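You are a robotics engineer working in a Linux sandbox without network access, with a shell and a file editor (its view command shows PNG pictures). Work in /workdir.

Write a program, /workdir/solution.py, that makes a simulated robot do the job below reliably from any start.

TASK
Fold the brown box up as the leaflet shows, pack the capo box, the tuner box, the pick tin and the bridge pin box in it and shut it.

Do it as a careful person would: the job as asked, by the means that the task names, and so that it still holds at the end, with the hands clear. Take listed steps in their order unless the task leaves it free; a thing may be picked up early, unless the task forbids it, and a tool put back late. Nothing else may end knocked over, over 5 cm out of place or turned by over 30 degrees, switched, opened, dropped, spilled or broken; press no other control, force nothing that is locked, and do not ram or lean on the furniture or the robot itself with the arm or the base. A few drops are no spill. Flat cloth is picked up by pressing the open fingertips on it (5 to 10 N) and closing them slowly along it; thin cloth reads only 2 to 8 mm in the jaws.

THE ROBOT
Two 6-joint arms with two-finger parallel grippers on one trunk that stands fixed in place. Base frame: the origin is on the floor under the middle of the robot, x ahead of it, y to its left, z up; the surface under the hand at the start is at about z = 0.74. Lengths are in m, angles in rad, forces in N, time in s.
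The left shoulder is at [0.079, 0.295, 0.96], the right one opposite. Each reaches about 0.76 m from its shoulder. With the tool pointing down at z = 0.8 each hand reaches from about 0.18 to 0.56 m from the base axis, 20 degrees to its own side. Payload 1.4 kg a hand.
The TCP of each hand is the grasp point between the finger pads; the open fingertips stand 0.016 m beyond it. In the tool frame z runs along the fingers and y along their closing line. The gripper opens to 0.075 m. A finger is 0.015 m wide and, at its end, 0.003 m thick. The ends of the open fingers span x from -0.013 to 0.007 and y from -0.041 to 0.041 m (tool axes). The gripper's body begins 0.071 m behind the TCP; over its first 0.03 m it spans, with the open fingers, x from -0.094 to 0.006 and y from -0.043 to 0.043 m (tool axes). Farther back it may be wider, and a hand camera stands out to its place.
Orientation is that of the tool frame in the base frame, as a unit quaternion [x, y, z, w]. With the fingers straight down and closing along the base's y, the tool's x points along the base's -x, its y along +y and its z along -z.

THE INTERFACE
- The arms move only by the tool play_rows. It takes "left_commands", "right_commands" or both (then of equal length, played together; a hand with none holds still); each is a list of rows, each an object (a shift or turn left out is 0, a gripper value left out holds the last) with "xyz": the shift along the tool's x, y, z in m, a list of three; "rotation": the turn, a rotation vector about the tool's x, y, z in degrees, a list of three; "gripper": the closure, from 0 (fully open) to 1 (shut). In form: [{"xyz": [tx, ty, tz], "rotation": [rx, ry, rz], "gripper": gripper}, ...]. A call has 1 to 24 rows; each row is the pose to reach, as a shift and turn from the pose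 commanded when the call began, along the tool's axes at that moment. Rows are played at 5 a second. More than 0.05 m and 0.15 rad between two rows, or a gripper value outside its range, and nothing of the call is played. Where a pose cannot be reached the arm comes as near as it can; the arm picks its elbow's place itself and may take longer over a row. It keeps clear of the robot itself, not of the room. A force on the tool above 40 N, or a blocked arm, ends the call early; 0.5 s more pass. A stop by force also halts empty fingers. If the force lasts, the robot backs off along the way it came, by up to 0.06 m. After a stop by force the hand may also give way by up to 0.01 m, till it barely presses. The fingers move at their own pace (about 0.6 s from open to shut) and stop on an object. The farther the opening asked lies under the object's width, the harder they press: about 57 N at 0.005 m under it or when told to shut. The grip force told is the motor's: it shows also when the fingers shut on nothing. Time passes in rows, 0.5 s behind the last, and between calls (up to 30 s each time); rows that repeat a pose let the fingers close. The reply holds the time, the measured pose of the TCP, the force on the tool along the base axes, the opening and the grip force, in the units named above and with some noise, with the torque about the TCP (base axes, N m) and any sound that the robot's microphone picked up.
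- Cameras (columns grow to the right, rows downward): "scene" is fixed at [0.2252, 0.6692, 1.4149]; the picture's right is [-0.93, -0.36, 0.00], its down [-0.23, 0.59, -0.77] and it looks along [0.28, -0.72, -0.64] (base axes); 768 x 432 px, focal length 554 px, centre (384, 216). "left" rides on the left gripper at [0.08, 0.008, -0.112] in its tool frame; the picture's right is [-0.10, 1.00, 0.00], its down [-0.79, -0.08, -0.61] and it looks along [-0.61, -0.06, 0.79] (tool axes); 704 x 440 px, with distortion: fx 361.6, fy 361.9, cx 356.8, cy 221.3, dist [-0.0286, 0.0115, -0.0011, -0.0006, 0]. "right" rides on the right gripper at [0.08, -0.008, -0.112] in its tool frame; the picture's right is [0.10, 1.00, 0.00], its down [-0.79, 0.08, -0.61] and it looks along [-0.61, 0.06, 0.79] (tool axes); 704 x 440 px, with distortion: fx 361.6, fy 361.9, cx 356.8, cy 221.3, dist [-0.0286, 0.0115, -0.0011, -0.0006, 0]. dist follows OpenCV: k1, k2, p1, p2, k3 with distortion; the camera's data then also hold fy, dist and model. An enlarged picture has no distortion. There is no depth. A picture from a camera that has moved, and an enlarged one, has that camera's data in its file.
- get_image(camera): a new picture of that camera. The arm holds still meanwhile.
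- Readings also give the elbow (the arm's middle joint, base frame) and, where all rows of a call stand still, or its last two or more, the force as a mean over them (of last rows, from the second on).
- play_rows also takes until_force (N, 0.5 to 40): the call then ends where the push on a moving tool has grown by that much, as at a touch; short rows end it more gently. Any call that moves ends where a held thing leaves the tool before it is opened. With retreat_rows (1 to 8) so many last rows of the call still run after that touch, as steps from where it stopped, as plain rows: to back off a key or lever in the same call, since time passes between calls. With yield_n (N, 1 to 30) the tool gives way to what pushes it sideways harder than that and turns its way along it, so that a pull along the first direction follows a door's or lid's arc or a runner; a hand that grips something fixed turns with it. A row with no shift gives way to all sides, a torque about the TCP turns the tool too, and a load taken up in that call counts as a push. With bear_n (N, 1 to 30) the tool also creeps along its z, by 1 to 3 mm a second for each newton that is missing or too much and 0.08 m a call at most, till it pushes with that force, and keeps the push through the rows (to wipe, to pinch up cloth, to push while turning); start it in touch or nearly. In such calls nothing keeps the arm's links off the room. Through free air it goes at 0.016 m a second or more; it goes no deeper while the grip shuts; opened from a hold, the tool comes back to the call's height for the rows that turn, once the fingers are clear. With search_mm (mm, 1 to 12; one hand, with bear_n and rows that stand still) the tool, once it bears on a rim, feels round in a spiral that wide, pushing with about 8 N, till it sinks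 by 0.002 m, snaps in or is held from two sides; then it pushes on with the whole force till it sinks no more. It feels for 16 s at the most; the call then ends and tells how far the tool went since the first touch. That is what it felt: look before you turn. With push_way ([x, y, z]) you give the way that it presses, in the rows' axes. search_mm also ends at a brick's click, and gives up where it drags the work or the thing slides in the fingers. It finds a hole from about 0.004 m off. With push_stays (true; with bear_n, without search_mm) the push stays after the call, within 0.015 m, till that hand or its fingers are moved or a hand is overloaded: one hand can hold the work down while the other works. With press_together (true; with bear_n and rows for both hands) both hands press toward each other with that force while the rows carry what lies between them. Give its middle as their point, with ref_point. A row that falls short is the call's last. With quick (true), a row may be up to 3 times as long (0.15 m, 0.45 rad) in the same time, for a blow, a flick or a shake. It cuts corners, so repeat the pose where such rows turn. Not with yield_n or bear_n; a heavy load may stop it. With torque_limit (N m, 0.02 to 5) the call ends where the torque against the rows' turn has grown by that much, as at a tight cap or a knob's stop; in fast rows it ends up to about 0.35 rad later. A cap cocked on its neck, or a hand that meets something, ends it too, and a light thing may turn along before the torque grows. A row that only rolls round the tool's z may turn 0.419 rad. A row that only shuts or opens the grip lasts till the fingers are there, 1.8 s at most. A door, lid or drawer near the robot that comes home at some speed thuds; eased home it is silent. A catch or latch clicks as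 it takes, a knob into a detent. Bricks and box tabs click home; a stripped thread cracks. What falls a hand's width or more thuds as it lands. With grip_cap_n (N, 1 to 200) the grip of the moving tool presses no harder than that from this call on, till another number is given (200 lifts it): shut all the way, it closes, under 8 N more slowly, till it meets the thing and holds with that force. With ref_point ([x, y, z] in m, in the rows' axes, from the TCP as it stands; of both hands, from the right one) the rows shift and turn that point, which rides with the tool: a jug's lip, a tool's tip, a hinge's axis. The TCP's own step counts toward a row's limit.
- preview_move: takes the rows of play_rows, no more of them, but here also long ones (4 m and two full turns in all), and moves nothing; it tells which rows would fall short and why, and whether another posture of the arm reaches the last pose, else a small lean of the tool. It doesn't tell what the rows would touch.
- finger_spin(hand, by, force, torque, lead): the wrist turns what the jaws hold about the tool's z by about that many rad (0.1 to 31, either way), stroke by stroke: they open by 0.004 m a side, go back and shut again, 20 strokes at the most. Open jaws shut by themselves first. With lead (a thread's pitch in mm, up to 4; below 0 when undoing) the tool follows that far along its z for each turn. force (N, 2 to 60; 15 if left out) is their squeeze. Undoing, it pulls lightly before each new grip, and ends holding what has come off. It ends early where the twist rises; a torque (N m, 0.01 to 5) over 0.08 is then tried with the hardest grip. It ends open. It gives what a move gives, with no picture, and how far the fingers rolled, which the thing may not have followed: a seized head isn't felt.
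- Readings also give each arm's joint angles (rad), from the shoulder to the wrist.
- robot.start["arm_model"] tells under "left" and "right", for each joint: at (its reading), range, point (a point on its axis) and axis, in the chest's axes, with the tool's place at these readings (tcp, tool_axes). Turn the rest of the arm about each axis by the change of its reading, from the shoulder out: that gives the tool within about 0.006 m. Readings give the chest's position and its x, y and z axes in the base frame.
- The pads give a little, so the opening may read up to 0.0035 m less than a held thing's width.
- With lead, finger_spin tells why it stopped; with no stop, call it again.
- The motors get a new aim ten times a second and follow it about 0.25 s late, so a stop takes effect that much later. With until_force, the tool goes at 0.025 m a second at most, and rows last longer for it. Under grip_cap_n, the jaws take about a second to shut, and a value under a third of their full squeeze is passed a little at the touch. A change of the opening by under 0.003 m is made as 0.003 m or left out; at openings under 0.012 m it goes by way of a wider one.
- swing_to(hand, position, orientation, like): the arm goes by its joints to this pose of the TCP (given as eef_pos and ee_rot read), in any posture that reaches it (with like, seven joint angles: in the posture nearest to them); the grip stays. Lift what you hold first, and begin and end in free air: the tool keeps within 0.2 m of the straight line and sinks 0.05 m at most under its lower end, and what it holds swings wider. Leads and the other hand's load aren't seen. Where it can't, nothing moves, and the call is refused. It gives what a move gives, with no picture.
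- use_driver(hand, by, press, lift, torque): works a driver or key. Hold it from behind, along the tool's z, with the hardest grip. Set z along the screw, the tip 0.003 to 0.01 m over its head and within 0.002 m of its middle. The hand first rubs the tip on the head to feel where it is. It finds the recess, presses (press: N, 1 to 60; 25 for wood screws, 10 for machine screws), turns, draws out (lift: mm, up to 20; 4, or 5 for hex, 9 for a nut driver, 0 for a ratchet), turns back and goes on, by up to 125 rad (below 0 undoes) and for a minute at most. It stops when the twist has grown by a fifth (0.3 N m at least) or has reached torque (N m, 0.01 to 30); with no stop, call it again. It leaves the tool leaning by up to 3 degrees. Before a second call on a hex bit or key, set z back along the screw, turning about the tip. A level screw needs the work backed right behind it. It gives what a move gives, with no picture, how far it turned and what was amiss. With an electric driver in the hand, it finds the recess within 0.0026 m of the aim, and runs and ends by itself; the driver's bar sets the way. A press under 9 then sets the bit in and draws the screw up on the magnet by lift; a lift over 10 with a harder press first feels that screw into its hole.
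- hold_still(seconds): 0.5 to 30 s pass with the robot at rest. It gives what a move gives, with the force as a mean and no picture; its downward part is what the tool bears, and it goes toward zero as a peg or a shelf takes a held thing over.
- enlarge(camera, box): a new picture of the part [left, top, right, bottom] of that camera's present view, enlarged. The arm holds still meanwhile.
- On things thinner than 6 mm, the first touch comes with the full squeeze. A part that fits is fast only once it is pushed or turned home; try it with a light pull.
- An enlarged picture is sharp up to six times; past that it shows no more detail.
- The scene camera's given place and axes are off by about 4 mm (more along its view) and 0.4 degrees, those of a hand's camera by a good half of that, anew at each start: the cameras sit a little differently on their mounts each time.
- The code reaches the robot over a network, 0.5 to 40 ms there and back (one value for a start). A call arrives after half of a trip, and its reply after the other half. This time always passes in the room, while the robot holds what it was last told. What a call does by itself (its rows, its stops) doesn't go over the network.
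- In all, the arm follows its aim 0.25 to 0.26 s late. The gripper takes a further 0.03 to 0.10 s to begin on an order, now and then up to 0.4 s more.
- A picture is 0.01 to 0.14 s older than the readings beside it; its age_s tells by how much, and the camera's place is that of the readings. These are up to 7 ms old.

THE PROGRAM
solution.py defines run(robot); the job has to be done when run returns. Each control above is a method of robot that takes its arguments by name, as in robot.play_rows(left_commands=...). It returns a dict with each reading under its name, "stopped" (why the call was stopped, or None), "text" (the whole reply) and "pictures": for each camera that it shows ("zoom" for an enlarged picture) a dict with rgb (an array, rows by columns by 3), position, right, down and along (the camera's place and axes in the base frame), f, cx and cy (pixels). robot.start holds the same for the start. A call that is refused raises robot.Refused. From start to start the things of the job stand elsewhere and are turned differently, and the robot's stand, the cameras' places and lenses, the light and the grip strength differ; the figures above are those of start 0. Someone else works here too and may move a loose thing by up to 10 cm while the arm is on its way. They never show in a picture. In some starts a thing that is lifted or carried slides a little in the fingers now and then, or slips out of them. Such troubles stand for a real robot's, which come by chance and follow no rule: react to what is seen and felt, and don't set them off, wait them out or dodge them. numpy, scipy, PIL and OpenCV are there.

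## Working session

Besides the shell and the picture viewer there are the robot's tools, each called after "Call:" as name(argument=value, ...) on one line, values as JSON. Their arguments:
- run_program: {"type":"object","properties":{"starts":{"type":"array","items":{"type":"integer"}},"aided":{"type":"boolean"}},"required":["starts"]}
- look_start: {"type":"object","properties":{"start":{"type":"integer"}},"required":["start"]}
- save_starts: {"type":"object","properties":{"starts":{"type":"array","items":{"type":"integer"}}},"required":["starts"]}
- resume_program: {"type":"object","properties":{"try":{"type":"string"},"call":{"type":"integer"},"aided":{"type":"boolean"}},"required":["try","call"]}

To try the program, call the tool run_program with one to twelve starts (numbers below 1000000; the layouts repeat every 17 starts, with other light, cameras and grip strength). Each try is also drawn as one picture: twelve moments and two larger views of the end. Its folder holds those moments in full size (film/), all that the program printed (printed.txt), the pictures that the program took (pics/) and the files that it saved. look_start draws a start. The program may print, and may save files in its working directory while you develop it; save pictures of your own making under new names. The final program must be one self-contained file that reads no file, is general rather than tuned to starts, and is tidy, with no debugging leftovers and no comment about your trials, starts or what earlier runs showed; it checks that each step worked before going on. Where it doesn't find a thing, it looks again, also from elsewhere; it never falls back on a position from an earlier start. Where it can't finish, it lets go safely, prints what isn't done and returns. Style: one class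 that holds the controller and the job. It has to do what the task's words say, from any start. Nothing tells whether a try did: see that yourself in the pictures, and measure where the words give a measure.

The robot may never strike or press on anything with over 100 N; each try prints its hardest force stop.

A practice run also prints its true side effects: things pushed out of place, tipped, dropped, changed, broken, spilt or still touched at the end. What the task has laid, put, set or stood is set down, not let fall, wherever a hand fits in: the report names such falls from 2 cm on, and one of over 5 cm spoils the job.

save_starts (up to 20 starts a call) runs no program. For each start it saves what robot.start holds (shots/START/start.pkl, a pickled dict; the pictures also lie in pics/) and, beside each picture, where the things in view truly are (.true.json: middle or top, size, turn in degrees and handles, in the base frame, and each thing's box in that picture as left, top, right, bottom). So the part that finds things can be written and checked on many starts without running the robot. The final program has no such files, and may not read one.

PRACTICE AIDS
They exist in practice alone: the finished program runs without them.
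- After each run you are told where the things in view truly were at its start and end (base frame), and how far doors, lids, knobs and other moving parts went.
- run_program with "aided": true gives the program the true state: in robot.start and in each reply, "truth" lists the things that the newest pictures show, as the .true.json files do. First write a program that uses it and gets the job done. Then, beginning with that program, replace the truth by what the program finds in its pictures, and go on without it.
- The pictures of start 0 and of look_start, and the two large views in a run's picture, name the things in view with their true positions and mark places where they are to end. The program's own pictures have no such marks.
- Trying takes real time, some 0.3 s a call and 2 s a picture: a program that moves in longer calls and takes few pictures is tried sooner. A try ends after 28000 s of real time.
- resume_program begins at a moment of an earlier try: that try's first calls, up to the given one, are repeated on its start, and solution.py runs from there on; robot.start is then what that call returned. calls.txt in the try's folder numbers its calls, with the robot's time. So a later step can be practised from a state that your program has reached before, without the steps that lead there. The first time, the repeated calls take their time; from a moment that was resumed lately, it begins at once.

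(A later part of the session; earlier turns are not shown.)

```bash
cd /workdir; cat src/dev2.py src/ops.py
```

```text
STICK = np.radians([[0.26, 0.33, 0.75, 0.57, 0.55, 0.62], [0, 0.09, 0, 0.3, 0.9, 0]])
SAG = np.radians([[0.05, 0.15, -0.08, -0.1, 0.05, 0.05], [0, -0.03, 0, 0, -0.4, 0]])
LASH = np.radians([-0.17, -0.06, -0.02, -0.05, -0.04, -0.03])
FLEX = np.radians([0, 0.1, 0.05, 0.5, 0.4, 0])
GAIN = np.array([80, 80, 80, 10, 10, 10.0])
TIP = np.array([0.0005, 0, 0.015])
CAL0 = {'left': [[0.01275, -0.02509, 0.00631, 0.02494, 0.02654, -0.01897], [-5e-05, -0.00113, 0.00199, 0.00314, -0.00107, -0.00063], [0.00971, -0.0019, -0.00374, 0.0, -0.0, -0.0]], 'right': [[0.00687, -0.02951, 0.00623, -0.00826, 0.03288, -0.04183], [0.00081, -0.00036, -0.00152, 0.00329, -0.00371, -0.00402], [0.00022, 0.00516, -0.00303, -0.0, -0.0, 0.0]]}


def axes(hand, q):
    """Points on the six joint axes and their directions."""
    s = SIDE[hand]
    upper, fore, wrist, palm, tool = links(hand, q)
    points = np.array([(0.06, 0.3 * s, 0.96), upper[:3, 3], fore[:3, 3], wrist[:3, 3], palm[:3, 3], palm[:3, 3]])
    return points, np.array([(0, 0, -s), upper[:3, 1], upper[:3, 1], upper[:3, 1], s * palm[:3, 0], s * palm[:3, 2]])


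def jacobian(hand, q, point):
    points, dirs = axes(hand, q)
    return np.cross(dirs, point - points).T


def weight(hand, q):
    """Torque of the arm's own weight about each joint."""
    torque = np.zeros(6)
    parts = ((1.47, (0, 0, 0.13)), (0.98, (0.12, 0, 0.05)), (0.47, (0.03, 0, -0.05)), (0.4, (0, 0, 0)), (0.7, (-0.04, 0, -0.09)))
    points, dirs = axes(hand, q)
    for i, (frame, (mass, middle)) in enumerate(zip(links(hand, q), parts)):
        torque[:i + 2] -= 9.81 * mass * np.cross(dirs, carry(frame, middle) - points)[:i + 2, 2]
    return torque


def within(hand, q):
    """The tool pose at these joint angles, cut to what the arm can take."""
    return links(hand, np.clip(q, LIMITS[:, 0] + (0.01, 0.01, 0.55, 0.01, 0.05, 0.01), LIMITS[:, 1] - 0.01))[-1]


def off_plate(t, gap):
    """How far the hand stays from the zone round the robot's base plate."""
    body = [(x, y, z) for x in (-0.094, 0.006) for y in (-0.043, 0.043) for z in (-0.071, -0.1)] + [(x, y, -0.12 + z) for x in (0.066, 0.11) for y in (-0.02, 0.02) for z in (-0.02, 0.02)]
    p = carry(t, np.vstack([finger_points(gap)[::3], body]))
    return np.maximum(p[:, 0] - 0.166, p[:, 2] - 0.875).min()


class Arms:
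    def __init__(self, robot):
        self.robot = robot
        self.last = robot.start
        self.cal = {h: np.array(CAL0[h]) for h in SIDE}
        self.cmd = {h: links(h, self.q(h))[-1] for h in SIDE}
        self.goal = {h: self.true(h) for h in SIDE}
        self.push = {h: np.zeros(3) for h in SIDE}
        self.gap = {h: self.last[h + "_finger_gap"] for h in SIDE}
        self.log = []

    def q(self, hand):
        return np.delete(np.array(self.last[hand + "_joint angles"]), 2)

    def lag(self, hand):
        return joints_for(hand, self.cmd[hand])[0] - self.q(hand)

    def true(self, hand):
        q, c, lag = self.q(hand), self.cal[hand], self.lag(hand)
        return pose(c[2, :3]) @ links(hand, q + c[0] + FLEX * weight(hand, q) + LASH * np.tanh(lag / 0.003))[-1]

    def motor(self, hand, t):
        c = self.cal[hand]
        q, margin = joints_for(hand, pose(-c[2, :3]) @ t)
        return q - c[0] - FLEX * weight(hand, q), margin

    def swing(self, hand, t):
        q, m = self.motor(hand, t)
        if m < 0: print("swing out of reach", hand, q.round(2), m)
        c = links(hand, q)[-1]
        self.last = self.robot.swing_to(hand=hand, position=c[:3, 3].tolist(), orientation=Rotation.from_matrix(c[:3, :3]).as_quat().tolist(), like=np.insert(q, 2, 0).tolist())
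        self.cmd[hand], self.goal[hand], self.push[hand] = c, t.copy(), np.zeros(3)

    def play(self, rows, gaps=None, **options):
        gaps, k = gaps or {}, 0
        while k < len(next(iter(rows.values()))):
            steps = [inv(r[k - 1] if k else self.cmd[h]) @ r[k] for h, r in rows.items()]
            if max(max(np.linalg.norm(d[:3, 3]) / 0.048, np.linalg.norm(rotvec(d[:3, :3])) / 0.147) for d in steps) < 1:
                k += 1
                continue
            for h, r in rows.items():
                r.insert(k, blend(r[k - 1] if k else self.cmd[h], r[k], 0.5))
            for g in gaps.values():
                g.insert(k, g[max(k - 1, 0)])
        i = 0
        while i < len(next(iter(rows.values()))):
            call = {}
            for h in rows:
                ds = [inv(self.cmd[h]) @ t for t in rows[h][i:i + 24]]
                call[h + "_commands"] = [{"xyz": d[:3, 3].tolist(), "rotation": np.degrees(rotvec(d[:3, :3])).tolist()} for d in ds]
                if gaps and h in gaps:
                    for row, g in zip(call[h + "_commands"], gaps[h][i:i + 24]):
                        row["gripper"] = float(np.clip(1 - g / 0.075, 0, 1))
                self.cmd[h] = rows[h][i:i + 24][-1]
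            self.last = self.robot.play_rows(**call, **options)
            if "short by" in self.last["text"]: raise SystemExit(print("  SHORT", [l for l in self.last["text"].split("\n") if "short" in l]))
            for l in self.last["text"].split("\n"):
                if any(w in l for w in ("click", "sound", "thud", "heard")): print("  >>", l)
            if self.last["stopped"]:
                print("  stopped:", self.last["stopped"][:70])
                for h in SIDE:
                    self.cmd[h] = links(h, self.q(h))[-1]
                if "left the tool" in self.last["stopped"]:
                    i += int(self.last["stopped"].split()[3]) - 1
                    return self.play({h: r[i:] for h, r in rows.items()}, {h: g[i:] for h, g in gaps.items()}, **options)
                if not options: raise SystemExit
                for h in rows:
                    self.goal[h] = self.true(h)
                return False
            i += 24
        return True

    def move(self, step=0.015, turn=0.09, rest=0, **paths):
        """Each path is a list of way points: a pose, or a dict with pose, push (N) and gap (m)."""
        states = {}
        for h, path in paths.items():
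            states[h] = [dict(pose=self.goal[h], push=np.resize(np.r_[self.push[h], 0, 0, 0], 6), gap=self.gap[h])]
            for w in path if isinstance(path, list) else [path]:
                states[h].append({**states[h][-1], **(w if isinstance(w, dict) else {"pose": w})})
                states[h][-1]["push"] = np.r_[states[h][-1]["push"], 0, 0, 0][:6]
        legs = max(len(p) for p in states.values())
        states = {h: p + [p[-1]] * (legs - len(p)) for h, p in states.items()}
        fine = {h: [] for h in states}
        for i in range(legs - 1):
            n = 1
            for p in states.values():
                d = inv(p[i]["pose"]) @ p[i + 1]["pose"]
                n = max(n, np.linalg.norm(d[:3, 3]) / step, np.linalg.norm(rotvec(d[:3, :3])) / turn, np.linalg.norm(np.subtract(p[i]["push"], p[i + 1]["push"])) / 2, abs(p[i]["gap"] - p[i + 1]["gap"]) / 0.025)
            n = int(np.ceil(n - 1e-6))
            for h, p in states.items():
                for s in np.arange(1, n + 1) / n:
                    fine[h].append((blend(p[i]["pose"], p[i + 1]["pose"], s), (1 - s) * np.array(p[i]["push"]) + s * np.array(p[i + 1]["push"]), (1 - s) * p[i]["gap"] + s * p[i + 1]["gap"]))
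        rows, gaps = {}, {}
        for h, way in fine.items():
            rows[h], before, lead, worst = [], self.q(h), np.zeros(6), 1
            for t, push, gap in way:
                q, margin = self.motor(h, t)
                worst = min(worst, margin)
                d = q - before
                lead = np.where(abs(d) > 0.0015, np.sign(d), 0.5 * lead)
                before = np.where(abs(d) > 0.0015, q, before)
                bend = (jacobian(h, q, carry(t, TIP)).T @ push[:3] + axes(h, q)[1] @ push[3:]) / GAIN
                load = weight(h, q)
                stick, held = STICK[0] + STICK[1] * abs(load), q + bend + SAG[0] + SAG[1] * load
                rows[h].append(within(h, held + lead * (0.9 * stick - LASH)))
            if worst < 0: print("  !! out of reach", h, round(worst, 3))
            rows[h] += [within(h, held + 0.6 * lead * stick)] * rest
            if any(abs(w[2] - self.gap[h]) > 1e-6 for w in way):
                gaps[h] = [w[2] for w in way] + [way[-1][2]] * rest
            self.goal[h], self.push[h], self.gap[h] = way[-1]
        n = len(next(iter(rows.values())))
        c = [apart(*[shell(h, joints_for(h, fine[h][min(k, len(fine[h]) - 1)][0] if h in rows else self.goal[h])[0], gaps[h][k] if h in gaps else self.gap[h]) for h in SIDE]) for k in range(n)]
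        self.log.append((min(c), min(joints_for(h, w[0])[1] for h in fine for w in fine[h]), min(off_plate(t, max(w[2] for w in fine[h])) for h in rows for t in rows[h])))
        if min(c) < 0.004: print("  !! arms close %.0f at row %d of %d" % (min(c) * 1000, np.argmin(c) + 1, n))
        return self.play(rows, gaps)

    def settle(self, *hands, tol=0.0008):
        for i in range(4):
            off = [h for h in hands if np.linalg.norm(carry(self.true(h), TIP) - carry(self.goal[h], TIP)) > tol]
            if not off: break
            self.move(**{h: {} for h in off}, rest=0)
        return i

    def tell(self, hand, label=""):
        t = inv(self.B) @ self.true(hand)
        e = carry(t, TIP) - carry(inv(self.B) @ self.goal[hand], TIP)
        print("%s %s tip %s err %s lag %s F %s" % (label, hand[0], (carry(t, TIP) * 1000).round(1), (e * 1000).round(1), np.degrees(self.lag(hand)).round(1), self.last[hand + "_force"]))

    def state(self, label=""):
        out = []
        for t in self.last.get("truth", []):
            if t["name"] == "brown box":
                out.append("box %s %s tilt %s" % (t["centre"], t["yaw"], t["tilt"]))
            elif "now" in t:
                if abs(t["now"]) > 1: out.append("%s=%d" % ("".join(w[0] for w in t["name"].split()[2:]), round(t["now"])))
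        print(label, "t=%.0f" % self.last["time"], " ".join(out[:1] + sorted(out[1:])))

    def at(self, p, r, tip=TIP):
        """Tool pose with the fingertip at p (mm) and the axes r, in the box frame."""
        return self.B @ pose(np.array(p) / 1000 - r @ tip, r)

    def sync(self):
        """Box frame from the truth (aided runs)."""
        T = {t["name"]: t for t in self.last["truth"]}
        b = T["brown box"]
        self.B = pose((*b["centre"][:2], 0.74), rot("z", b["yaw"] + 90))

    def P(self, s, t):
        """A pose of the box frame, mirrored for s = -1, in the base frame."""
        return self.B @ (t if s > 0 else MIRROR @ t @ MIRROR)

    def F(self, s, f):
        return (np.reshape(np.array(f) * (1, s, 1, s, 1, s)[:len(f)], (-1, 3)) @ self.B[:3, :3].T).ravel()

    def zoom(self, p=(0, 0, 20), w=300):
        c = self.robot.start["pictures"]["scene"] if "scene" in self.robot.start["pictures"] else SCENE0
        d = carry(self.B, np.array(p) / 1000) - c["position"]; z = d @ c["along"]
        x, y = c["cx"] + c["f"] * (d @ c["right"]) / z, c["cy"] + c["f"] * (d @ c["down"]) / z
        x, y = np.clip(x, w / 2, 768 - w / 2), np.clip(y, w * .28, 432 - w * .28)
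        self.last = {**self.last, **self.robot.enlarge(camera="scene", box=[int(x - w / 2), int(y - w * .28), int(x + w / 2), int(y + w * .28)])}

SCENE0 = {"position": np.array([0.2252, 0.6692, 1.4149]), "right": np.array([-0.9328, -0.3603, 0.0]), "down": np.array([-0.2297, 0.5947, -0.7705]), "along": np.array([0.2776, -0.7187, -0.6375]), "f": 553.6, "cx": 384.0, "cy": 216.0}


def save(a, name):
    if "dry" in a.last: return
    import pickle
    pickle.dump({k: v for k, v in vars(a).items() if k not in ("robot", "last")}, open("state_%s.pkl" % name, "wb"))
    print("saved", name, "at t=%.1f" % a.last["time"])


def load(a, path):
    import pickle
    vars(a).update(pickle.load(open("/workdir/runs/" + path, "rb")))


def angle(a, name):
    return ([t["now"] for t in a.last["truth"] if t["name"].endswith(name)] + [np.nan])[0]



def at(p, r, tip=TIP):
    return pose(np.array(p) / 1000 - r @ np.array(tip), r)


def lean(side=0, front=0, spin=0):
    """Tool axes for the left hand: its body leans to its own side and to the front of the box; spin 90 turns the camera to its own side."""
    return rot("y", -front) @ rot("x", -side) @ rot("z", -spin) @ DOWN


HAND = {1: "left", -1: "right"}

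EDGE = np.array([0.006, 0, 0.015])


def seesaw(a, s=1, top=45, u=-20):
    me, other = HAND[s], HAND[-s]
    hold = lambda z: a.P(-s, at((u, 102, z), lean(33, 0, 90), EDGE))
    pad = EDGE + (0, 0.0375, 0)
    def arc(ang, N=4.5, out=0, up=0):
        c, n, T = np.cos(np.radians(ang)), np.sin(np.radians(ang)), min(ang / 20, 1) * 1.8
        N = N and N + 4.5 * min(ang / 15, 1)
        return dict(pose=a.P(s, at((u, -86.5 + (216.5 + out) * c, (216.5 + out) * n + up), lean(6 - 0.25 * ang, 3 + 0.4 * ang), pad)), push=a.F(s, (0, -N * c - T * n, -N * n + T * c)) * (N > 0))
    a.swing(other, hold(60))
    a.swing(me, arc(0, 0, 8, 50)["pose"])
    a.move(**{other: hold(15), me: arc(0, 0, 7, 15)}, rest=1)
    a.move(**{other: [hold(3), dict(push=(0, 0, -22))], me: [arc(0, 0, 4), dict(push=(0, 0, -4))]}, step=0.006)
    a.move(**{me: dict(pose=arc(0)["pose"], push=a.F(s, (0, -4.5, -4)))}, step=0.002, rest=1)
    a.move(**{me: [arc(x) for x in (0.5, 2, 5, 9, *range(13, top + 1, 4))]})
    a.state("seesaw top"); a.tell(me)
    a.move(**{me: [arc(x) for x in (top - 6, top - 12, top - 18, top - 24)]})
    a.state("seesaw back")
    a.move(**{me: [arc(top - 26, 0), arc(top - 26, 0, 25)]})
    a.state("seesaw")


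def hold_floor(a, s, z, u=0, v=10):
    return dict(pose=a.P(s, at((u, v, z + 1), lean(31, 10, 0))), gap=0)



def normal(name, angles):
    return folded(name, angles)[:3, 2]


def side_up(a, s, tops, first=False):
    me, other = HAND[s], HAND[-s]
    def on(x, F=0):
        R, g = lean(np.interp(x, (15, 90, 140, 160), (52, 35, 30, 22)), 12), np.interp(x, (30, 70), (0.024, 0.013))
        t = against("side", {"side": x}, (0, 118), R, g, 1)
        t[2, 3] += max(0, 0.006 - carry(t, TIP + (0, g / 2, 0))[2])
        return dict(pose=a.P(s, t), push=a.F(s, F * normal("side", {"side": x})), gap=g)
    R, tip = lean(52, 12), TIP + (0, 0.013, 0)
    if first:
        a.move(**{me: [dict(pose=a.P(s, at((0, 150, 50), R, tip)), gap=0.024), a.P(s, at((0, 140, 12), R, tip)), a.P(s, at((0, 116, 10), R, tip))]}, turn=0.14)
        a.move(**{other: [dict(push=(0, 0, 0)), pose((0, 0, 0.05)) @ a.goal[other], hold_floor(a, -s, 55, v=22), hold_floor(a, -s, 3, v=22), dict(push=(0, 0, -20))]})
        a.state("held"); a.sync()
    else:
        a.move(**{other: [hold_floor(a, -s, 70, v=22), hold_floor(a, -s, 12, v=22)], me: [dict(pose=a.P(s, at((0, 150, 70), R, tip)), gap=0.024), a.P(s, at((0, 138, 12), R, tip))]}, turn=0.14, step=0.025)
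        a.move(**{other: [hold_floor(a, -s, 3, v=22), dict(push=(0, 0, -20))], me: [a.P(s, at((0, 135, 5), R, tip)), a.P(s, at((0, 120, 5), R, tip))]}, step=0.006)
        a.state("under")
    a.move(**{me: [on(x, 5) for x in range(34, 91, 8)] + [on(x, np.interp(x, (90, 130, 142), (5, 7, 11))) for x in np.linspace(98, 142, 5)]}, rest=1)
    a.state("top"); a.tell(me)
    for x, F in tops:
        a.move(**{me: [on(x, F)]}, rest=1); a.state("top %d" % x); a.tell(me)
    a.move(**{me: [on(x, max(0, x - 90) / 10) for x in (130, 115, 100, 88)] + [pose(a.F(s, (0, 0.015, 0.03))) @ on(85)["pose"]]})
    a.state("off")


def ear_on(a, s, name, x, F=0, side=86, clear=0.0, up=0):
    spin = np.interp(x, (0, 90, 150), (0, 50, 60) if name == "bear" else (105, 75, 60))
    ang = {"side": side, name: x}
    t = against(name, ang, (105 * (1 if name == "bear" else -1), 112), lean(*((8, 19) if name == "bear" else (6, 10)), spin), clear=clear)
    return dict(pose=pose((0, 0, up)) @ a.P(s, t), push=a.F(s, F * normal(name, ang)), gap=0)


def tap(a, s, x, F=0, clear=0, up=0):
    t = against("side", {"side": x}, (0, 112), lean(8, 15), clear=clear)
    return dict(pose=pose((0, 0, up)) @ a.P(s, t), push=a.F(s, F * normal("side", {"side": x})), gap=0)


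def ears(a, s):
    me = HAND[s]
    e = lambda *p, **k: ear_on(a, s, *p, **k)
    for name in ("fear", "bear"):
        a.move(**{me: [e(name, -40, clear=10, up=0.045), e(name, -40, clear=8)]}, turn=0.14, step=0.03)
        a.move(**{me: [e(name, x, np.interp(x, (-30, 20, 60, 160), (0.5, 1.5, 1.2, 1.3))) for x in np.linspace(-20, 160, 10)]}, turn=0.14, rest=1); a.state(name)
        a.move(**{me: [e(name, x) for x in (120, 95, 70)] + [e(name, 65, up=0.045)]}, turn=0.14, step=0.03)
    a.state("ears")
    a.move(**{me: [tap(a, s, 70, 0, 10, 0.04), tap(a, s, 70, 0, 8), tap(a, s, 92, 3)]}, turn=0.14, step=0.025, rest=1)
    a.move(**{me: [tap(a, s, 80, 0, 5), tap(a, s, 80, 0, 5, 0.05)]}, step=0.025); a.state("tapped")


def wall_grip(u, front, side=84, high=22):
    """Left tool pose that holds the side wall by its faces."""
    return folded("side", {"side": side}) @ at((u, 86.5 + high, HALF), rot("x", -90) @ lean(0, front))


def pitched(deg, slide=0):
    """The box turned about its front (deg > 0) or back crease."""
    p = np.array([-0.069 * np.sign(deg), 0, 0.0014])
    return pose(p + (slide, 0, 0), rot("y", -deg)) @ pose(-p)


def back_off(t, d):
    return t @ pose((0, 0, -d))


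def panel_grip(f, t, i, v=46):
    """Left tool pose that holds the inner wall by its faces."""
    return folded("inner", {"front": f, "top": t, "inner": i}) @ at((-142, v, HALF), rot("y", -90) @ lean(22, 0, 90))


def arched(p, b):
    """The floor pitched by p with the back wall folded by b and the tuck's end on the table."""
    return pose((0.069 - 0.002 * p, 0, 0.0014 + 0.207 * np.sin(np.radians(p - b))), rot("y", p)) @ pose((-0.069, 0, -0.0014))


def holding(a, s, side=89, p=0, b=0, push=(0, 0, 0)):
    return dict(pose=a.P(s, arched(p, b) @ wall_grip(40, 21, side)), push=a.F(s, push))


def crease_ends(a, s):
    me, other = HAND[s], HAND[-s]
    g = holding(a, s)["pose"]
    grip = arched(32, 0) @ panel_grip(0, 0, 0)
    a.move(**{me: [dict(pose=back_off(g, 0.06), gap=0.04), g]}, turn=0.14, step=0.025)
    a.move(**{me: [dict(gap=0)]}, rest=2); a.state("grip")
    a.move(**{me: [holding(a, s, p=p) for p in (10, 20, 32)]}, rest=1, step=0.02); a.state("pitched"); a.tell(me)
    a.move(**{other: [dict(pose=a.P(-s, pose((0, 0.08, 0)) @ back_off(grip, 0.05)), gap=0.06), a.P(-s, back_off(grip, 0.045)), a.P(-s, grip)]}, turn=0.14, step=0.03)
    a.move(**{other: [dict(gap=0)]}, rest=2); a.state("panel"); print(a.last[other + "_finger_gap"])
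    low = lambda f, t, i, *push, p=0, b=0: dict(pose=a.P(-s, arched(p, b) @ panel_grip(f, t, i)), push=a.F(-s, np.r_[push, np.zeros(6)][:6]))
    steps = ((34, 14), (41, 32), (48, 48))
    a.move(**{other: [low(0, 0, 0, 1, 0, 1.5, p=p, b=b) for p, b in steps], me: [holding(a, s, 89, p, b, (-1, 0, -4)) for p, b in steps]}, step=0.012, rest=1); a.state("back"); a.tell(other)
    def up(f, t, F, p=0, M=0):
        return low(f, t, 3, F * np.sin(np.radians(f + p)), 0, F * np.cos(np.radians(f + p)), 0, M, p=p, b=p)
    steps = ((40, 14), (27, 32), (13, 52), (0, 72))
    a.move(**{other: [up(f, 3, 3, p) for p, f in steps], me: [holding(a, s, 89, p, p, (-2, 0, -2 - 3 * (p == 0))) for p, f in steps]}, step=0.012); a.state("lowered"); a.tell(other)
    a.move(**{other: [up(88, 4, 3)], me: holding(a, s, push=(-2, 0, -12))}, rest=1); a.state("front"); a.tell(other)
    end = up(55, 0, 0)
    a.move(**{other: [end, dict(gap=0.04), {}, back_off(end["pose"], 0.04)]}); a.state("free")


def profile(f, t, i, h, c):
    """Outer points (u, z in m) of the front wall at h, its top corners, and of the inner wall at c from its crease."""
    ang = {"front": f, "top": t, "inner": i}
    return np.array([carry(folded(n, ang), (u / 1000, 0, 0))[::2] for n, u in (("front", -69.1 - h), ("front", -114.1), ("top", -120.9), ("inner", -120.9 - c))])


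def jaws(a, s, point, tilt, gap, push, v=42):
    """The rear fingertip's inner edge at (u, z)."""
    R = rot("y", -tilt) @ lean(18, 0, 90)
    return dict(pose=a.P(s, at((point[0] * 1000, v, point[1] * 1000), R, TIP + (0, gap / 2, 0))), gap=gap, push=a.F(s, np.r_[push[0], 0, -push[1], 0, push[2:], 0, 0][:6]))


def raising(a, s, f, F, clear=0):
    tilt = 35
    n = np.array([np.cos(np.radians(tilt)), np.sin(np.radians(tilt))])
    p = profile(f, 2, 57, 36, 0)
    way = np.radians(min(tilt, 90 - f))
    tip = p[0] + n * (((p[:3] - p[0]) @ n - (0.0025, 0.0035, 0.004)).min() - clear / 1000)
    tip += max(0, 0.008 - tip[1]) * np.array([-n[1] / n[0], 1])
    return jaws(a, s, tip, tilt, 0, (F * np.cos(way), -F * np.sin(way)))


def rolling(a, s, f, t, i, tilt, loose, push, c=30, clear=0):
    p = profile(f, t, i, 0, c)
    n = np.array([np.cos(np.radians(tilt)), np.sin(np.radians(tilt))])
    wall = np.array([np.sin(np.radians(f)), np.cos(np.radians(f))])
    d = np.radians(f + t + i)
    tip = p[3] - (clear / 1000 + 0.0025 * max(0, np.sin(d - np.radians(tilt)))) * np.array([np.sin(d), np.cos(d)])
    return jaws(a, s, tip, tilt, max(0, (tip - p[0]) @ wall / (n @ wall) + loose / 1000), push)


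def heard(a, me):
    print("    gap", a.last[me + "_finger_gap"], a.last[me + "_gripper_force"])


def roll_over(a, s):
    me, other = HAND[s], HAND[-s]
    first = rolling(a, s, 42, 0, 0, 25, 0, (0, 0), clear=8, c=32); first["gap"] = 0.03
    a.move(**{me: [{**first, "pose": pose((0, 0, 0.05)) @ first["pose"]}, first]}, turn=0.14, step=0.025); a.state("ready")
    save(a, "b")
    for f, t, i, tilt, loose, push in ((65, 2, 2, 15, 15, (1.5, -0.5)), (90, 4, 3, 15, 20, (3, 0.5)), (90, 15, 8, 20, 15, (5, 2.5)), (90, 35, 6, 25, 15, (3.8, 3.3)), (90, 65, 6, 25, 12, (1.8, 3.8)), (90, 95, 8, 22, 6, (0.5, 5)), (90, 108, 15, 20, 1, (0.5, 8)), (90, 105, 40, 16, 0, (1, 7)), (90, 92, 72, 10, -1, (2, 6, 0.05)), (90, 90, 90, 3, -2, (2, 6, 0.08))):
        a.move(**{me: [rolling(a, s, f, t, i, tilt, loose, push, c=32 if t + i < 130 else 28)]}, rest=1); a.state("roll %d %d" % (f, t + i)); heard(a, me)
    a.tell(me)
    a.move(**{me: dict(gap=0)}, rest=2); a.state("squeezed"); heard(a, me)
    a.move(**{me: [dict(push=(0, 0, 0), gap=0.03), {}, pose((0, 0, 0.06)) @ a.goal[me]]}); a.state("open")
    a.zoom((-60, 0, 30), 200)


def front_grip(v=55, side=30):
    return at((-65.7, v, 22), lean(side, -2, 90))


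def take_front(a, s, v=55, side=30, F=8):
    me = HAND[s]
    g = a.P(s, front_grip(v, side))
    a.move(**{me: [dict(pose=pose((0, 0, 0.055)) @ g, gap=0.04, push=(0, 0, 0)), {}, g]}, turn=0.14, step=0.02)
    a.move(**{me: [dict(gap=0), {}, dict(push=(0, 0, -F))]}, rest=2); a.state("front held")


def wing_grip(b, l, w, spot=(188, 104), side=42, off=0):
    return folded("wing", {"back": b, "lid": l, "wing": w}) @ at((*spot, HALF + off), rot("y", 90) @ lean(side, 0, 90))


def lid_up(a, s, front=18):
    me, other = HAND[s], HAND[-s]
    def under(b, F=0, v=100, clear=0):
        k = np.clip((b - 15) / 70, 0, 1)
        R = blend(pose(r=lean(52, front)), pose(r=lean(42, 0, 90)), k)[:3, :3]
        t = against("wing", {"back": b}, (165 + 23 * k, v), R, 0.032, 1, clear)
        return dict(pose=a.P(s, t), gap=0.032, push=a.F(s, F * normal("wing", {"back": b})))
    start = under(15)
    out = pose(a.F(s, (0, 0.04, 0))) @ start["pose"]
    a.move(**{me: [{**start, "pose": pose((0, 0, 0.09)) @ out}, out]}, turn=0.14, step=0.025); a.tell(me)
    a.move(**{me: [start]}, step=0.012, rest=1); a.state("under"); a.tell(me)
    a.move(**{me: [under(b, 1.5) for b in (22, 30, 45, 60, 75, 88)]}, turn=0.14, rest=1); a.state("raised"); a.tell(me)
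    clamp = lambda b, l, *push: dict(pose=a.P(s, wing_grip(b, l, 0, (188, 66))), push=a.F(s, push))
    a.move(**{me: [dict(pose=a.P(s, wing_grip(86, 0, 0, (188, 66), off=13))), dict(clamp(88, 0, -1.5, 0, 0), gap=0)]}, rest=2); a.state("clamped"); heard(a, me)
    a.move(**{me: [clamp(89, 6, -2.5, 0, 0)]}, rest=1); a.state("b 90")
    a.move(**{me: [clamp(b, l, -1, 0, -1, 0, -0.1, 0) for b, l in ((80, 25), (65, 50), (52, 72), (45, 88))]}, rest=1); a.state("creased"); a.tell(me)
    return clamp


def wing_in(a, s, b=45, l=45, gap=0.008):
    """The other hand clamps the lid; this one starts clear of the wing."""
    me, other = HAND[s], HAND[-s]
    g = lambda w, v=104, off=0: a.P(s, wing_grip(b, l, w, (188, v), off=off))
    inward = lambda side, F: a.F(side, (0, -F, 0))
    a.move(**{me: [dict(pose=g(0, 140), gap=0.04, push=(0, 0, 0)), {}, g(0)]}, turn=0.14, step=0.025)
    a.move(**{me: [dict(gap=0)]}, rest=2); a.state("wing held"); heard(a, me)
    a.move(**{me: [g(w) for w in (20, 45, 70, 95, 122)]}, turn=0.14, rest=1); a.state("turned"); a.tell(me); a.tell(other)
    a.move(**{me: [g(95), g(68), dict(gap=0.024), g(68, 138)]}, turn=0.14, step=0.02); a.state("let go")
    a.move(**{me: [g(35, 145), dict(pose=g(0, 125, 11.6), gap=0.032), {}, g(0, 104, 11.6)]}, turn=0.14, step=0.02); a.state("ready")
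    a.move(**{me: [dict(pose=g(0, v, 11.6), push=inward(s, F)) for v, F in ((86, 2), (68, 4), (52, 3))], other: [dict(push=inward(-s, F)) for F in (2, 4, 3)]}, step=0.012, rest=1); a.state("swept"); a.tell(me); a.tell(other)
    a.move(**{me: [dict(pose=g(0, 56, gap * 500 - 1.4), gap=gap, push=(0, 0, 0))], other: [dict(push=(0, 0, 0))]}, rest=2); a.state("pinched"); heard(a, me)
```

```bash
cd /workdir; for e in 20 26 28 29 30; do echo "## exp$e"; cat src/exp$e.py; done; cat tools/dry.py tools/dryall.py tools/end.py tools/mk.sh tools/mont.py
```

```text
## exp20

def run(robot):
    np.set_printoptions(suppress=True, linewidth=150)
    a = Arms(robot)
    a.sync()
    seesaw(a)
    if not angle(a, "right side") > 4: return
    side_up(a, 1, [(150, 16), (156, 22)], first=True)
    a.move(left=[a.P(1, at((0, 100, 90), lean(30, 10, 40)))], right=[dict(push=(0, 0, 0)), hold_floor(a, -1, 80, v=100)], step=0.025)
    a.sync()
    side_up(a, -1, [(150, 16), (156, 22), (162, 27), (168, 30)])
    save(a, "a")
## exp26

def run(robot):
    np.set_printoptions(suppress=True, linewidth=150)
    a = Arms(robot)
    load(a, "045_start0/state_b.pkl"); a.sync(); s = -1; me = "right"
    for f, t, i, tilt, loose, push in ((52, 1, 60, 25, 12, (1, 0)), (70, 2, 72, 25, 12, (2, 1)), (86, 4, 88, 22, 6, (1.5, 3)), (89, 8, 108, 20, 1, (1, 4)), (90, 12, 125, 18, 0, (2, 4)), (90, 25, 135, 12, -1, (3, 4, 0.05)), (90, 60, 118, 4, -2, (3, 3, 0.08))):
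        a.move(**{me: [rolling(a, s, f, t, i, tilt, loose, push)]}, rest=1); a.state("roll %d %d" % (f, t + i)); heard(a, me)
    a.move(right=dict(gap=0), rest=2); a.state("squeezed"); heard(a, me); a.tell(me)
    a.zoom((-60, 0, 30), 170)
    save(a, "a")
    a.move(right=[dict(push=(0, 0, -10))], rest=1); a.state("pull 10")
    a.move(right=[dict(push=(0, 0, -20))], rest=1); a.state("pull 20")
    a.move(right=[dict(push=(0, 0, -28))], rest=1); a.state("pull 28"); a.tell(me)
    a.move(right=[dict(push=(0, 0, 0)), dict(gap=0.03)], rest=2); a.state("open")
    a.zoom((-60, 0, 30), 170)
## exp28

def run(robot):
    np.set_printoptions(suppress=True, linewidth=150)
    a = Arms(robot)
    load(a, "051_start0/state_a.pkl"); a.sync(); s = -1; me = "right"; other = "left"
    R = lean(20, 3, 0)
    top = lambda z, F=0: dict(pose=a.P(1, at((-61, 48, z), R)), gap=0, push=(0, 0, -F))
    a.move(right=[jaws(a, s, (-0.050, 0.016), -5, 0.026, (0, 0))], left=[top(60)], rest=1); a.state("ready"); a.tell(me)
    a.last = robot.play_rows(right_commands=[{"gripper": 0.82}], grip_cap_n=10); a.gap[me] = 0.0135
    a.move(right=[jaws(a, s, (-0.063, 0.014), -5, 0.0, (0, 0))], rest=2); a.state("loose"); heard(a, me); a.tell(me)
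    a.move(left=[top(50, 5)], rest=1); a.state("touch")
    for F in (14, 22, 30):
        a.move(left=[top(48, F)], rest=1); a.state("press %d" % F); heard(a, me); a.tell(other)
    a.move(right=[dict(gap=0.04, push=(0, 0, 0))], rest=2); a.state("open")
    a.move(left=[top(48, 0), top(90)], rest=1); a.state("off")
    save(a, "a")
## exp29

def run(robot):
    np.set_printoptions(suppress=True, linewidth=150)
    a = Arms(robot)
    load(a, "052_start0/state_a.pkl"); a.sync()
    a.move(right=[pose((0, -0.08, 0.08)) @ a.goal["right"]], left=[pose((0, 0.05, 0.02)) @ a.goal["left"]], step=0.025)
    take_front(a, 1)
    old = a.B; a.B = pose((0.385, 0.02, 0.74))
    a.move(left=[dict(push=(0, 0, -1)), a.P(1, front_grip()), dict(push=(0, 0, -8))], rest=1); a.state("moved"); a.sync()
    clamp = lid_up(a, -1)
    a.move(right=[clamp(45, 45, 0, 0, 0)], rest=1); a.state("upright")
    save(a, "a")
    a.move(right=[dict(gap=0.07)], rest=3); a.state("open")
    a.move(right=[dict(gap=0), {}, clamp(45, 88, -1, 0, -1, 0, -0.1, 0)], rest=1); a.state("again")
    a.last = robot.hold_still(seconds=25); a.state("held")
    a.move(right=[clamp(45, 50, 0, 0, 0), dict(gap=0.07)], rest=3); a.state("open")
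## exp30

def run(robot):
    np.set_printoptions(suppress=True, linewidth=150)
    a = Arms(robot)
    load(a, "056_start0/state_a.pkl"); a.sync()
    a.last = robot.play_rows(right_commands=[{"gripper": 1}], grip_cap_n=200)
    a.move(left=[dict(push=(0, 0, 0)), dict(gap=0.04), pose((0, 0, 0.07)) @ a.goal["left"], a.P(1, at((30, 150, 120), lean(38, 0, 90)))], step=0.025); a.state("free")
    wing_in(a, 1)
    a.move(right=[dict(gap=0.04), a.P(-1, wing_grip(45, 45, 0, (188, 104)))])
    wing_in(a, -1, gap=0.011)
    a.move(**{HAND[s]: [dict(gap=0.032, pose=a.P(s, wing_grip(45, 45, 0, (188, 56), off=11.6))), a.P(s, wing_grip(45, 45, 0, (188, 135), off=11.6))] for s in HAND}, rest=1); a.state("off")
    save(a, "a"); a.zoom((60, 0, 80), 300)
# dry.py [x y yaw]: runs solution.py against a robot that follows its commands exactly
import sys, pickle, numpy as np
src=open('/workdir/solution.py').read(); G={}; exec(src,G)
from scipy.spatial.transform import Rotation
class Fake:
    Refused=RuntimeError
    def __init__(s,box):
        s.start=dict(pickle.load(open('/workdir/shots/0/start.pkl','rb')),dry=1,stopped=None,text='')
        s.start['truth']=[dict(name='brown box',centre=[box[0],box[1],0.741],yaw=box[2]-90,tilt=0)]
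        s.r=dict(s.start); s.T={h:G['links'](h,np.delete(s.r[h+'_joint angles'],2))[-1] for h in ('left','right')}
    def put(s,h,t):
        s.T[h]=t; s.r={**s.r,h+'_joint angles':np.insert(G['joints_for'](h,t)[0],2,0)}
    def play_rows(s,**k):
        for h in ('left','right'):
            if h+'_commands' in k:
                w=k[h+'_commands'][-1]; s.put(h,s.T[h]@G['pose'](w['xyz'],Rotation.from_rotvec(np.radians(w['rotation'])).as_matrix())); n=len(k[h+'_commands'])
        s.r['time']+=n/5+.5; return s.r
    def swing_to(s,hand,position,orientation,like=None):
        s.put(hand,G['pose'](position,Rotation.from_quat(orientation).as_matrix())); s.r['time']+=1.5; return s.r
    def __getattr__(s,n): return lambda **k: s.r
box=[float(x) for x in sys.argv[1:4]] or [0.412,0.05,6.2]
A=G['Arms']; st=A.state
def state(a,label=''):
    if a.log: print('%-14s clear %4.0f reach %5.2f t=%.0f'%(label,min(l[0] for l in a.log)*1000,min(l[1] for l in a.log),a.last['time']))
    a.log=[]
A.state=state; A.tell=lambda *a,**k:None; G["angle"]=lambda a,n:77.0
ld=G['load']
def load(a,p):
    ld(a,p); a.log=[]
    for h in a.cmd: a.robot.put(h,a.cmd[h])
    a.last=a.robot.r
G['load']=load
G['run'](Fake(box))
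# dryall.py [layouts...]: clearance (mm) and reach margin per stage over the layouts
import sys, pickle, io, contextlib, numpy as np
from multiprocessing import Pool
src=open('/workdir/tools/dry.py').read()
src=src[:src.index('box=[float')]
L=[(.412,.05,6),(.463,.014,-9),(.346,.003,7),(.424,.08,10),(.331,.044,-7),(.425,.002,1),(.39,-.003,-8),(.432,.007,14),(.301,.048,-10),(.429,-.022,19),(.343,-.073,16),(.366,-.052,10),(.356,-.105,-14),(.42,-.018,-3),(.381,-.081,-5),(.355,-.131,13),(.365,-.007,-20)]
def one(i):
    N={}; exec(src,N); G=N['G']; A=G['Arms']; out=[]
    def state(a,label=''):
        if a.log: out.append((label,min(l[0] for l in a.log)*1000,min(l[1] for l in a.log),a.last['time'],min(l[2] for l in a.log)*1000))
        a.log=[]
    A.state=state; A.tell=lambda *a,**k:None; G['angle']=lambda a,n:G.get('DRY',{}).get(n,77.0)
    def load(a,p):
        S=pickle.load(open('/workdir/runs/'+p,'rb')); a.sync()
        for h,s in G['SIDE'].items():
            a.cmd[h]=a.goal[h]=a.B@G['inv'](S['B'])@S['goal'][h]; a.robot.put(h,a.cmd[h]); a.gap[h]=S['gap'][h]
        a.last=a.robot.r
    G['load']=load
    with contextlib.redirect_stdout(io.StringIO()): G['run'](N['Fake'](L[i]))
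    return out
ids=[int(x) for x in sys.argv[1:]] or [0,1,3,8,9,10,12,15,16]
R=Pool(2).map(one,ids)
print(' '*14,' '.join('%4d'%i for i in ids),'|',' '.join('%4d'%i for i in ids))
for k in range(len(R[0])):
    print('%-14s'%R[0][k][0][:14],' '.join('%4.0f'%r[k][1] for r in R),'|',' '.join('%4.0f'%(r[k][2]*100) for r in R),'|',' '.join('%4.0f'%r[k][4] for r in R),' t=%.0f'%R[0][k][3])
# end.py run : the two large end views
import sys,glob
from PIL import Image
im=Image.open(glob.glob('/workdir/runs/%s*/film.png'%sys.argv[1])[0]); w,h=im.size
im.crop((0,600,w,h)).save('/workdir/tmp/m.png')
#!/bin/bash
cd /workdir/src; cat "$@" > ../solution.py; python3 -m py_compile ../solution.py && echo built
import cv2, sys, numpy as np
# mont.py out cols width files...
out, cols, w = sys.argv[1], int(sys.argv[2]), int(sys.argv[3])
ims=[]
for f in sys.argv[4:]:
    im=cv2.imread(f); im=cv2.resize(im,(w,int(w*im.shape[0]/im.shape[1])),interpolation=cv2.INTER_AREA)
    cv2.putText(im,f.split('/')[-1][:-4],(4,14),0,0.45,(0,0,255),1); ims.append(im)
h=max(i.shape[0] for i in ims)
ims=[np.pad(i,((0,h-i.shape[0]),(0,0),(0,0))) for i in ims]
while len(ims)%cols: ims.append(ims[0]*0)
cv2.imwrite(out,np.vstack([np.hstack(ims[k:k+cols]) for k in range(0,len(ims),cols)]))
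```

View /workdir/tmp/leaf.png

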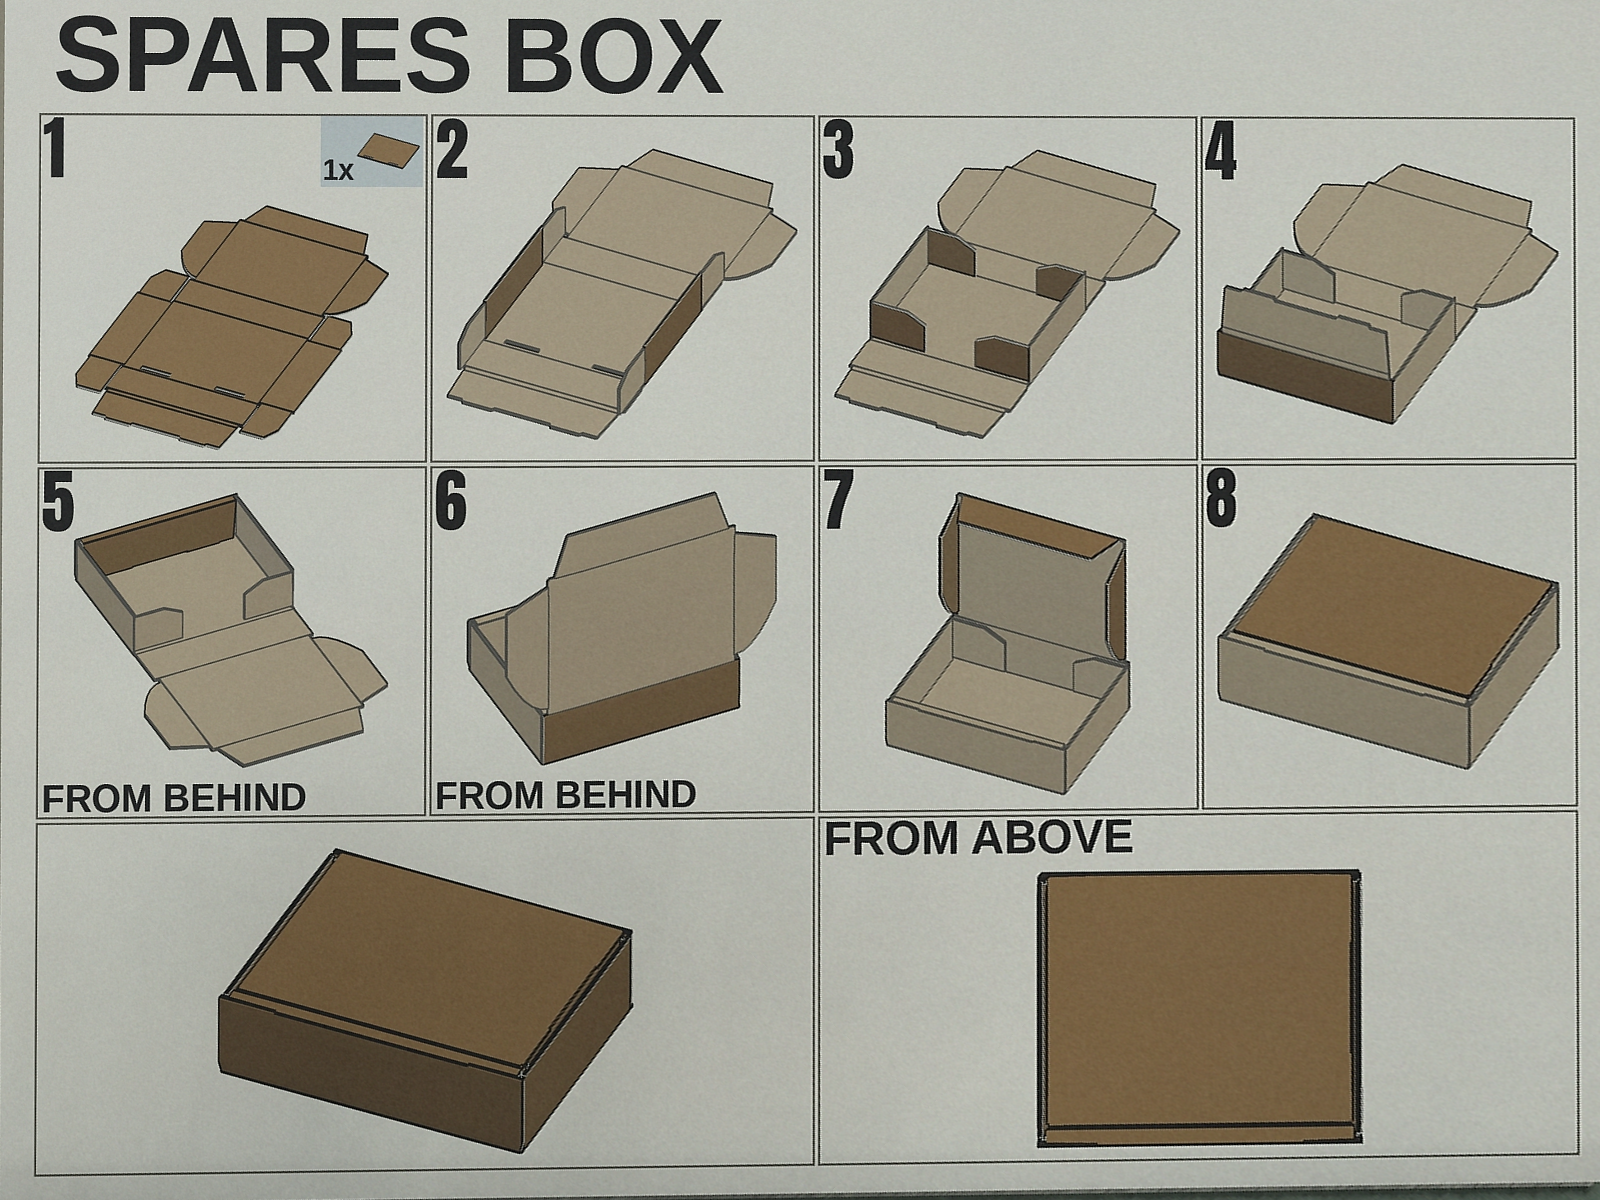

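```bash
cd /workdir; sed -i "s/G\['pose'\](w\['xyz'\],Rotation.from_rotvec(np.radians(w\['rotation'\]))/G['pose'](w.get('xyz',[0,0,0]),Rotation.from_rotvec(np.radians(w.get('rotation',[0,0,0])))/" tools/dry.py; sh tools/mk.sh base.py model.py dev2.py ops.py exp30.py; python3 tools/dryall.py 0
```

```text
built
                  0 |    0
free            102 |   70 |  121  t=4
wing held       111 |   42 |  232  t=7
turned           26 |   52 |  129  t=11
let go           40 |   61 |   99  t=14
ready           107 |   48 |  108  t=17
swept            59 |    8 |  270  t=19
pinched          61 |    8 |  283  t=20
wing held        63 |    8 |  310  t=24
turned           22 |   20 |  148  t=29
let go           35 |   31 |  131  t=32
ready            96 |   16 |  147  t=35
swept            49 |   12 |  283  t=37
pinched          51 |    9 |  281  t=38
off              53 |   13 |  264  t=40
```

Call:
resume_program(try="056_start0", call=117, aided=true)

```text
start 0: the program ran to its end; ended at 299 s after 19 calls; force stops 0; side effects: none; picture: runs/057_start0/film.png
truly, at the start (base frame, m): brown box middle [0.412, 0.05, 0.741], turned -84.0 degrees; capo box middle [0.492, 0.26, 0.749], turned -39.0 degrees; brown box inside top [0.414, 0.05, 0.743], turned -84.0 degrees; tuner box middle [0.325, -0.184, 0.749], turned -121.0 degrees; pick tin middle [0.646, 0.278, 0.748], turned -124.0 degrees; bridge pin box middle [0.654, -0.116, 0.748], turned 15.0 degrees; brown box left front ear middle [0.306, 0.148, 0.741], turned to -0.0 degrees (shut 90.0, open 0.0); brown box left side middle [0.4, 0.159, 0.741], turned to 0.0 degrees (shut 90.0, open 0.0); brown box left back ear middle [0.491, 0.169, 0.741], turned to 0.0 degrees (shut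 90.0, open 0.0); brown box front wall middle [0.321, 0.04, 0.741], turned to -0.0 degrees (shut 90.0, open 0.0); patch lead middle [0.353, -0.4, 0.743]; power lead middle [0.353, -0.488, 0.743]; brown box wall top middle [0.295, 0.037, 0.741], turned to -0.0 degrees (shut 90.0, open 0.0); brown box inner wall middle [0.27, 0.034, 0.741], turned to 0.0 degrees (shut 90.0, open 0.0); power lead middle [0.353, -0.312, 0.743]; brown box back wall middle [0.503, 0.06, 0.741], turned to -0.0 degrees (shut 90.0, open 0.0)
truly, at the end (base frame, m): brown box middle [0.368, 0.051, 0.741], turned -92.0 degrees; capo box middle [0.492, 0.26, 0.749], turned -39.0 degrees; brown box inside top [0.37, 0.051, 0.743], turned -92.0 degrees; tuner box middle [0.325, -0.184, 0.749], turned -121.0 degrees; pick tin middle [0.646, 0.278, 0.748], turned -124.0 degrees; brown box left lid wing middle [0.48, 0.143, 0.836], turned to 35.9 degrees (shut 90.0, open 0.0); brown box right lid wing middle [0.469, -0.043, 0.837], turned to 58.7 degrees (shut 90.0, open 0.0); brown box left back ear middle [0.438, 0.111, 0.764], turned to 83.9 degrees (shut 90.0, open 0.0); brown box lid middle [0.486, 0.047, 0.832], turned to 41.1 degrees (shut 90.0, open 0.0); brown box lid flap middle [0.502, 0.047, 0.912], turned to 1.1 degrees (shut 90.0, open 0.0); brown box left side middle [0.371, 0.138, 0.764], turned to 88.8 degrees (shut 90.0, open 0.0); brown box right back ear middle [0.432, -0.011, 0.763], turned to 88.3 degrees (shut 90.0, open 0.0); brown box back wall middle [0.455, 0.048, 0.755], turned to 37.3 degrees (shut 90.0, open 0.0); brown box right side middle [0.365, -0.035, 0.764], turned to 91.6 degrees (shut 90.0, open 0.0); power plug middle [0.46, -0.291, 0.746], turned -90.0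 degrees; brown box wall top middle [0.302, 0.053, 0.787], turned to 78.1 degrees (shut 90.0, open 0.0)
truly, parts that move: brown box left front ear turns from 90 (shut) to 0 (open) degrees: -0 at the start, -0 to -0 on the way, -0 at the end; brown box left side turns from 90 (shut) to 0 (open) degrees: 0 at the start, 0 to 89 on the way, 88.8 at the end; brown box left back ear turns from 90 (shut) to 0 (open) degrees: 0 at the start, 0 to 89 on the way, 83.9 at the end; brown box front wall turns from 90 (shut) to 0 (open) degrees: -0 at the start, -0 to 90.5 on the way, 90.3 at the end; brown box wall top turns from 90 (shut) to 0 (open) degrees: -0 at the start, -0 to 82.1 on the way, 78.1 at the end; brown box inner wall turns from 90 (shut) to 0 (open) degrees: 0 at the start, 0 to 100.8 on the way, 100.8 at the end; brown box back wall turns from 90 (shut) to 0 (open) degrees: -0 at the start, -0 to 90.5 on the way, 37.3 at the end; brown box right side turns from 90 (shut) to 0 (open) degrees: 91.7 at the start, 91.6 to 91.7 on the way, 91.6 at the end
free t=262 box [0.393, 0.025, 0.742] -89.0 tilt 0 bw=48 l=42 lbe=86 lf=-1 ls=89 rbe=89 rs=92 wt=78
wing held t=265 box [0.39, 0.025, 0.742] -89.0 tilt 0 bw=48 l=42 lbe=86 lf=-1 ls=89 rbe=89 rs=92 wt=78
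    gap 0.0021 56.5
turned t=270 box [0.39, 0.025, 0.744] -90.0 tilt 1 bw=47 l=41 lbe=86 lf=-8 llw=120 ls=89 rbe=89 rs=92 wt=78
 l tip [ 79.9  66.4 100.5] err [-2.1 -3.6 -6.7] lag [-0.5  0.1 -1.8  2.7 -0.1  2.5] F [-4.3, 2.6, 0.1]
 r tip [ 97.2 -73.3 105.3] err [-3.6 -7.3 -1.9] lag [ 0.6  0.5 -0.7 -0.9 -0.  -1.3] F [-1.6, -0.7, 0.2]
let go t=273 box [0.389, 0.027, 0.743] -90.0 tilt 1 bw=47 l=41 lbe=86 lf=-1 llw=61 ls=89 rbe=89 rs=92 wt=78
ready t=276 box [0.389, 0.027, 0.743] -90.0 tilt 1 bw=47 l=41 lbe=86 lf=-1 llw=61 ls=89 rbe=89 rs=92 wt=78
swept t=278 box [0.395, 0.019, 0.742] -90.0 tilt 0 bw=47 l=42 lbe=85 lf=-1 llw=56 ls=89 rbe=89 rs=92 wt=78
 l tip [88.8 76.  90.6] err [ -0.4  24.  -16.6] lag [ 2.5 -0.1 -2.  -2.4 -5.7  0.4] F [-3.6, 7.5, -0.1]
 r tip [100.5 -75.7 102.9] err [-0.3 -9.7 -4.3] lag [ 1.6 -0.5 -0.4 -2.3 -3.3 -0.1] F [-0.5, -5.5, 0.1]
pinched t=279 box [0.39, 0.023, 0.742] -89.0 tilt 1 bw=47 l=42 lbe=85 lf=-1 llw=16 ls=89 rbe=89 rs=92 wt=78
    gap 0.0078 1.1
wing held t=284 box [0.39, 0.021, 0.742] -89.0 tilt 0 bw=47 l=42 lbe=86 llw=15 ls=89 rbe=88 rs=92 wt=78
    gap 0.0021 57.6
turned t=288 box [0.383, 0.036, 0.742] -92.0 tilt 1 bw=44 iw=101 l=45 lbe=85 lf=-11 llw=19 ls=89 rbe=88 rlw=116 rs=92 wt=78
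 r tip [ 74.6 -67.5 106.1] err [-7.4  2.6 -1.1] lag [-0.2  1.  -1.2  0.   1.5  2. ] F [-5.4, -3.2, -0.9]
 l tip [98.2 66.6 97.1] err [ -0.1  10.6 -10.1] lag [ 0.5  0.  -1.3  0.5 -1.8 -0.2] F [-1.6, 0.3, 0.1]
let go t=291 box [0.381, 0.032, 0.742] -92.0 tilt 0 bw=42 iw=101 l=45 lbe=85 llw=24 ls=89 rbe=88 rlw=59 rs=92 wt=78
ready t=294 box [0.381, 0.032, 0.742] -92.0 tilt 0 bw=42 iw=101 l=44 lbe=85 llw=25 ls=89 rbe=88 rlw=59 rs=92 wt=78
swept t=296 box [0.374, 0.059, 0.742] -97.0 tilt 0 bw=38 l=49 lbe=84 lf=-1 llw=36 ls=89 rbe=88 rlw=85 rs=92 wt=78
 r tip [ 89.3 -67.6 105.6] err [  0.1 -15.6  -1.7] lag [ 2.4  1.  -1.5 -3.4 -2.8  1.3] F [-5.4, -9.1, 0.0]
 l tip [97.5 65.  98.7] err [-0.7  9.  -8.5] lag [ 1.8 -0.8 -0.9 -1.3 -2.9  0.4] F [1.7, 5.9, 0.2]
pinched t=297 box [0.371, 0.052, 0.744] -92.0 tilt 2 bw=36 l=50 lbe=84 lf=2 llw=36 ls=89 rbe=88 rlw=82 rs=92 wt=78
    gap 0.0107 0.3
off t=299 box [0.368, 0.051, 0.741] -92.0 tilt 0 bw=37 l=41 lbe=84 lf=1 llw=36 ls=89 rbe=88 rlw=59 rs=92
saved a at t=299.3
```

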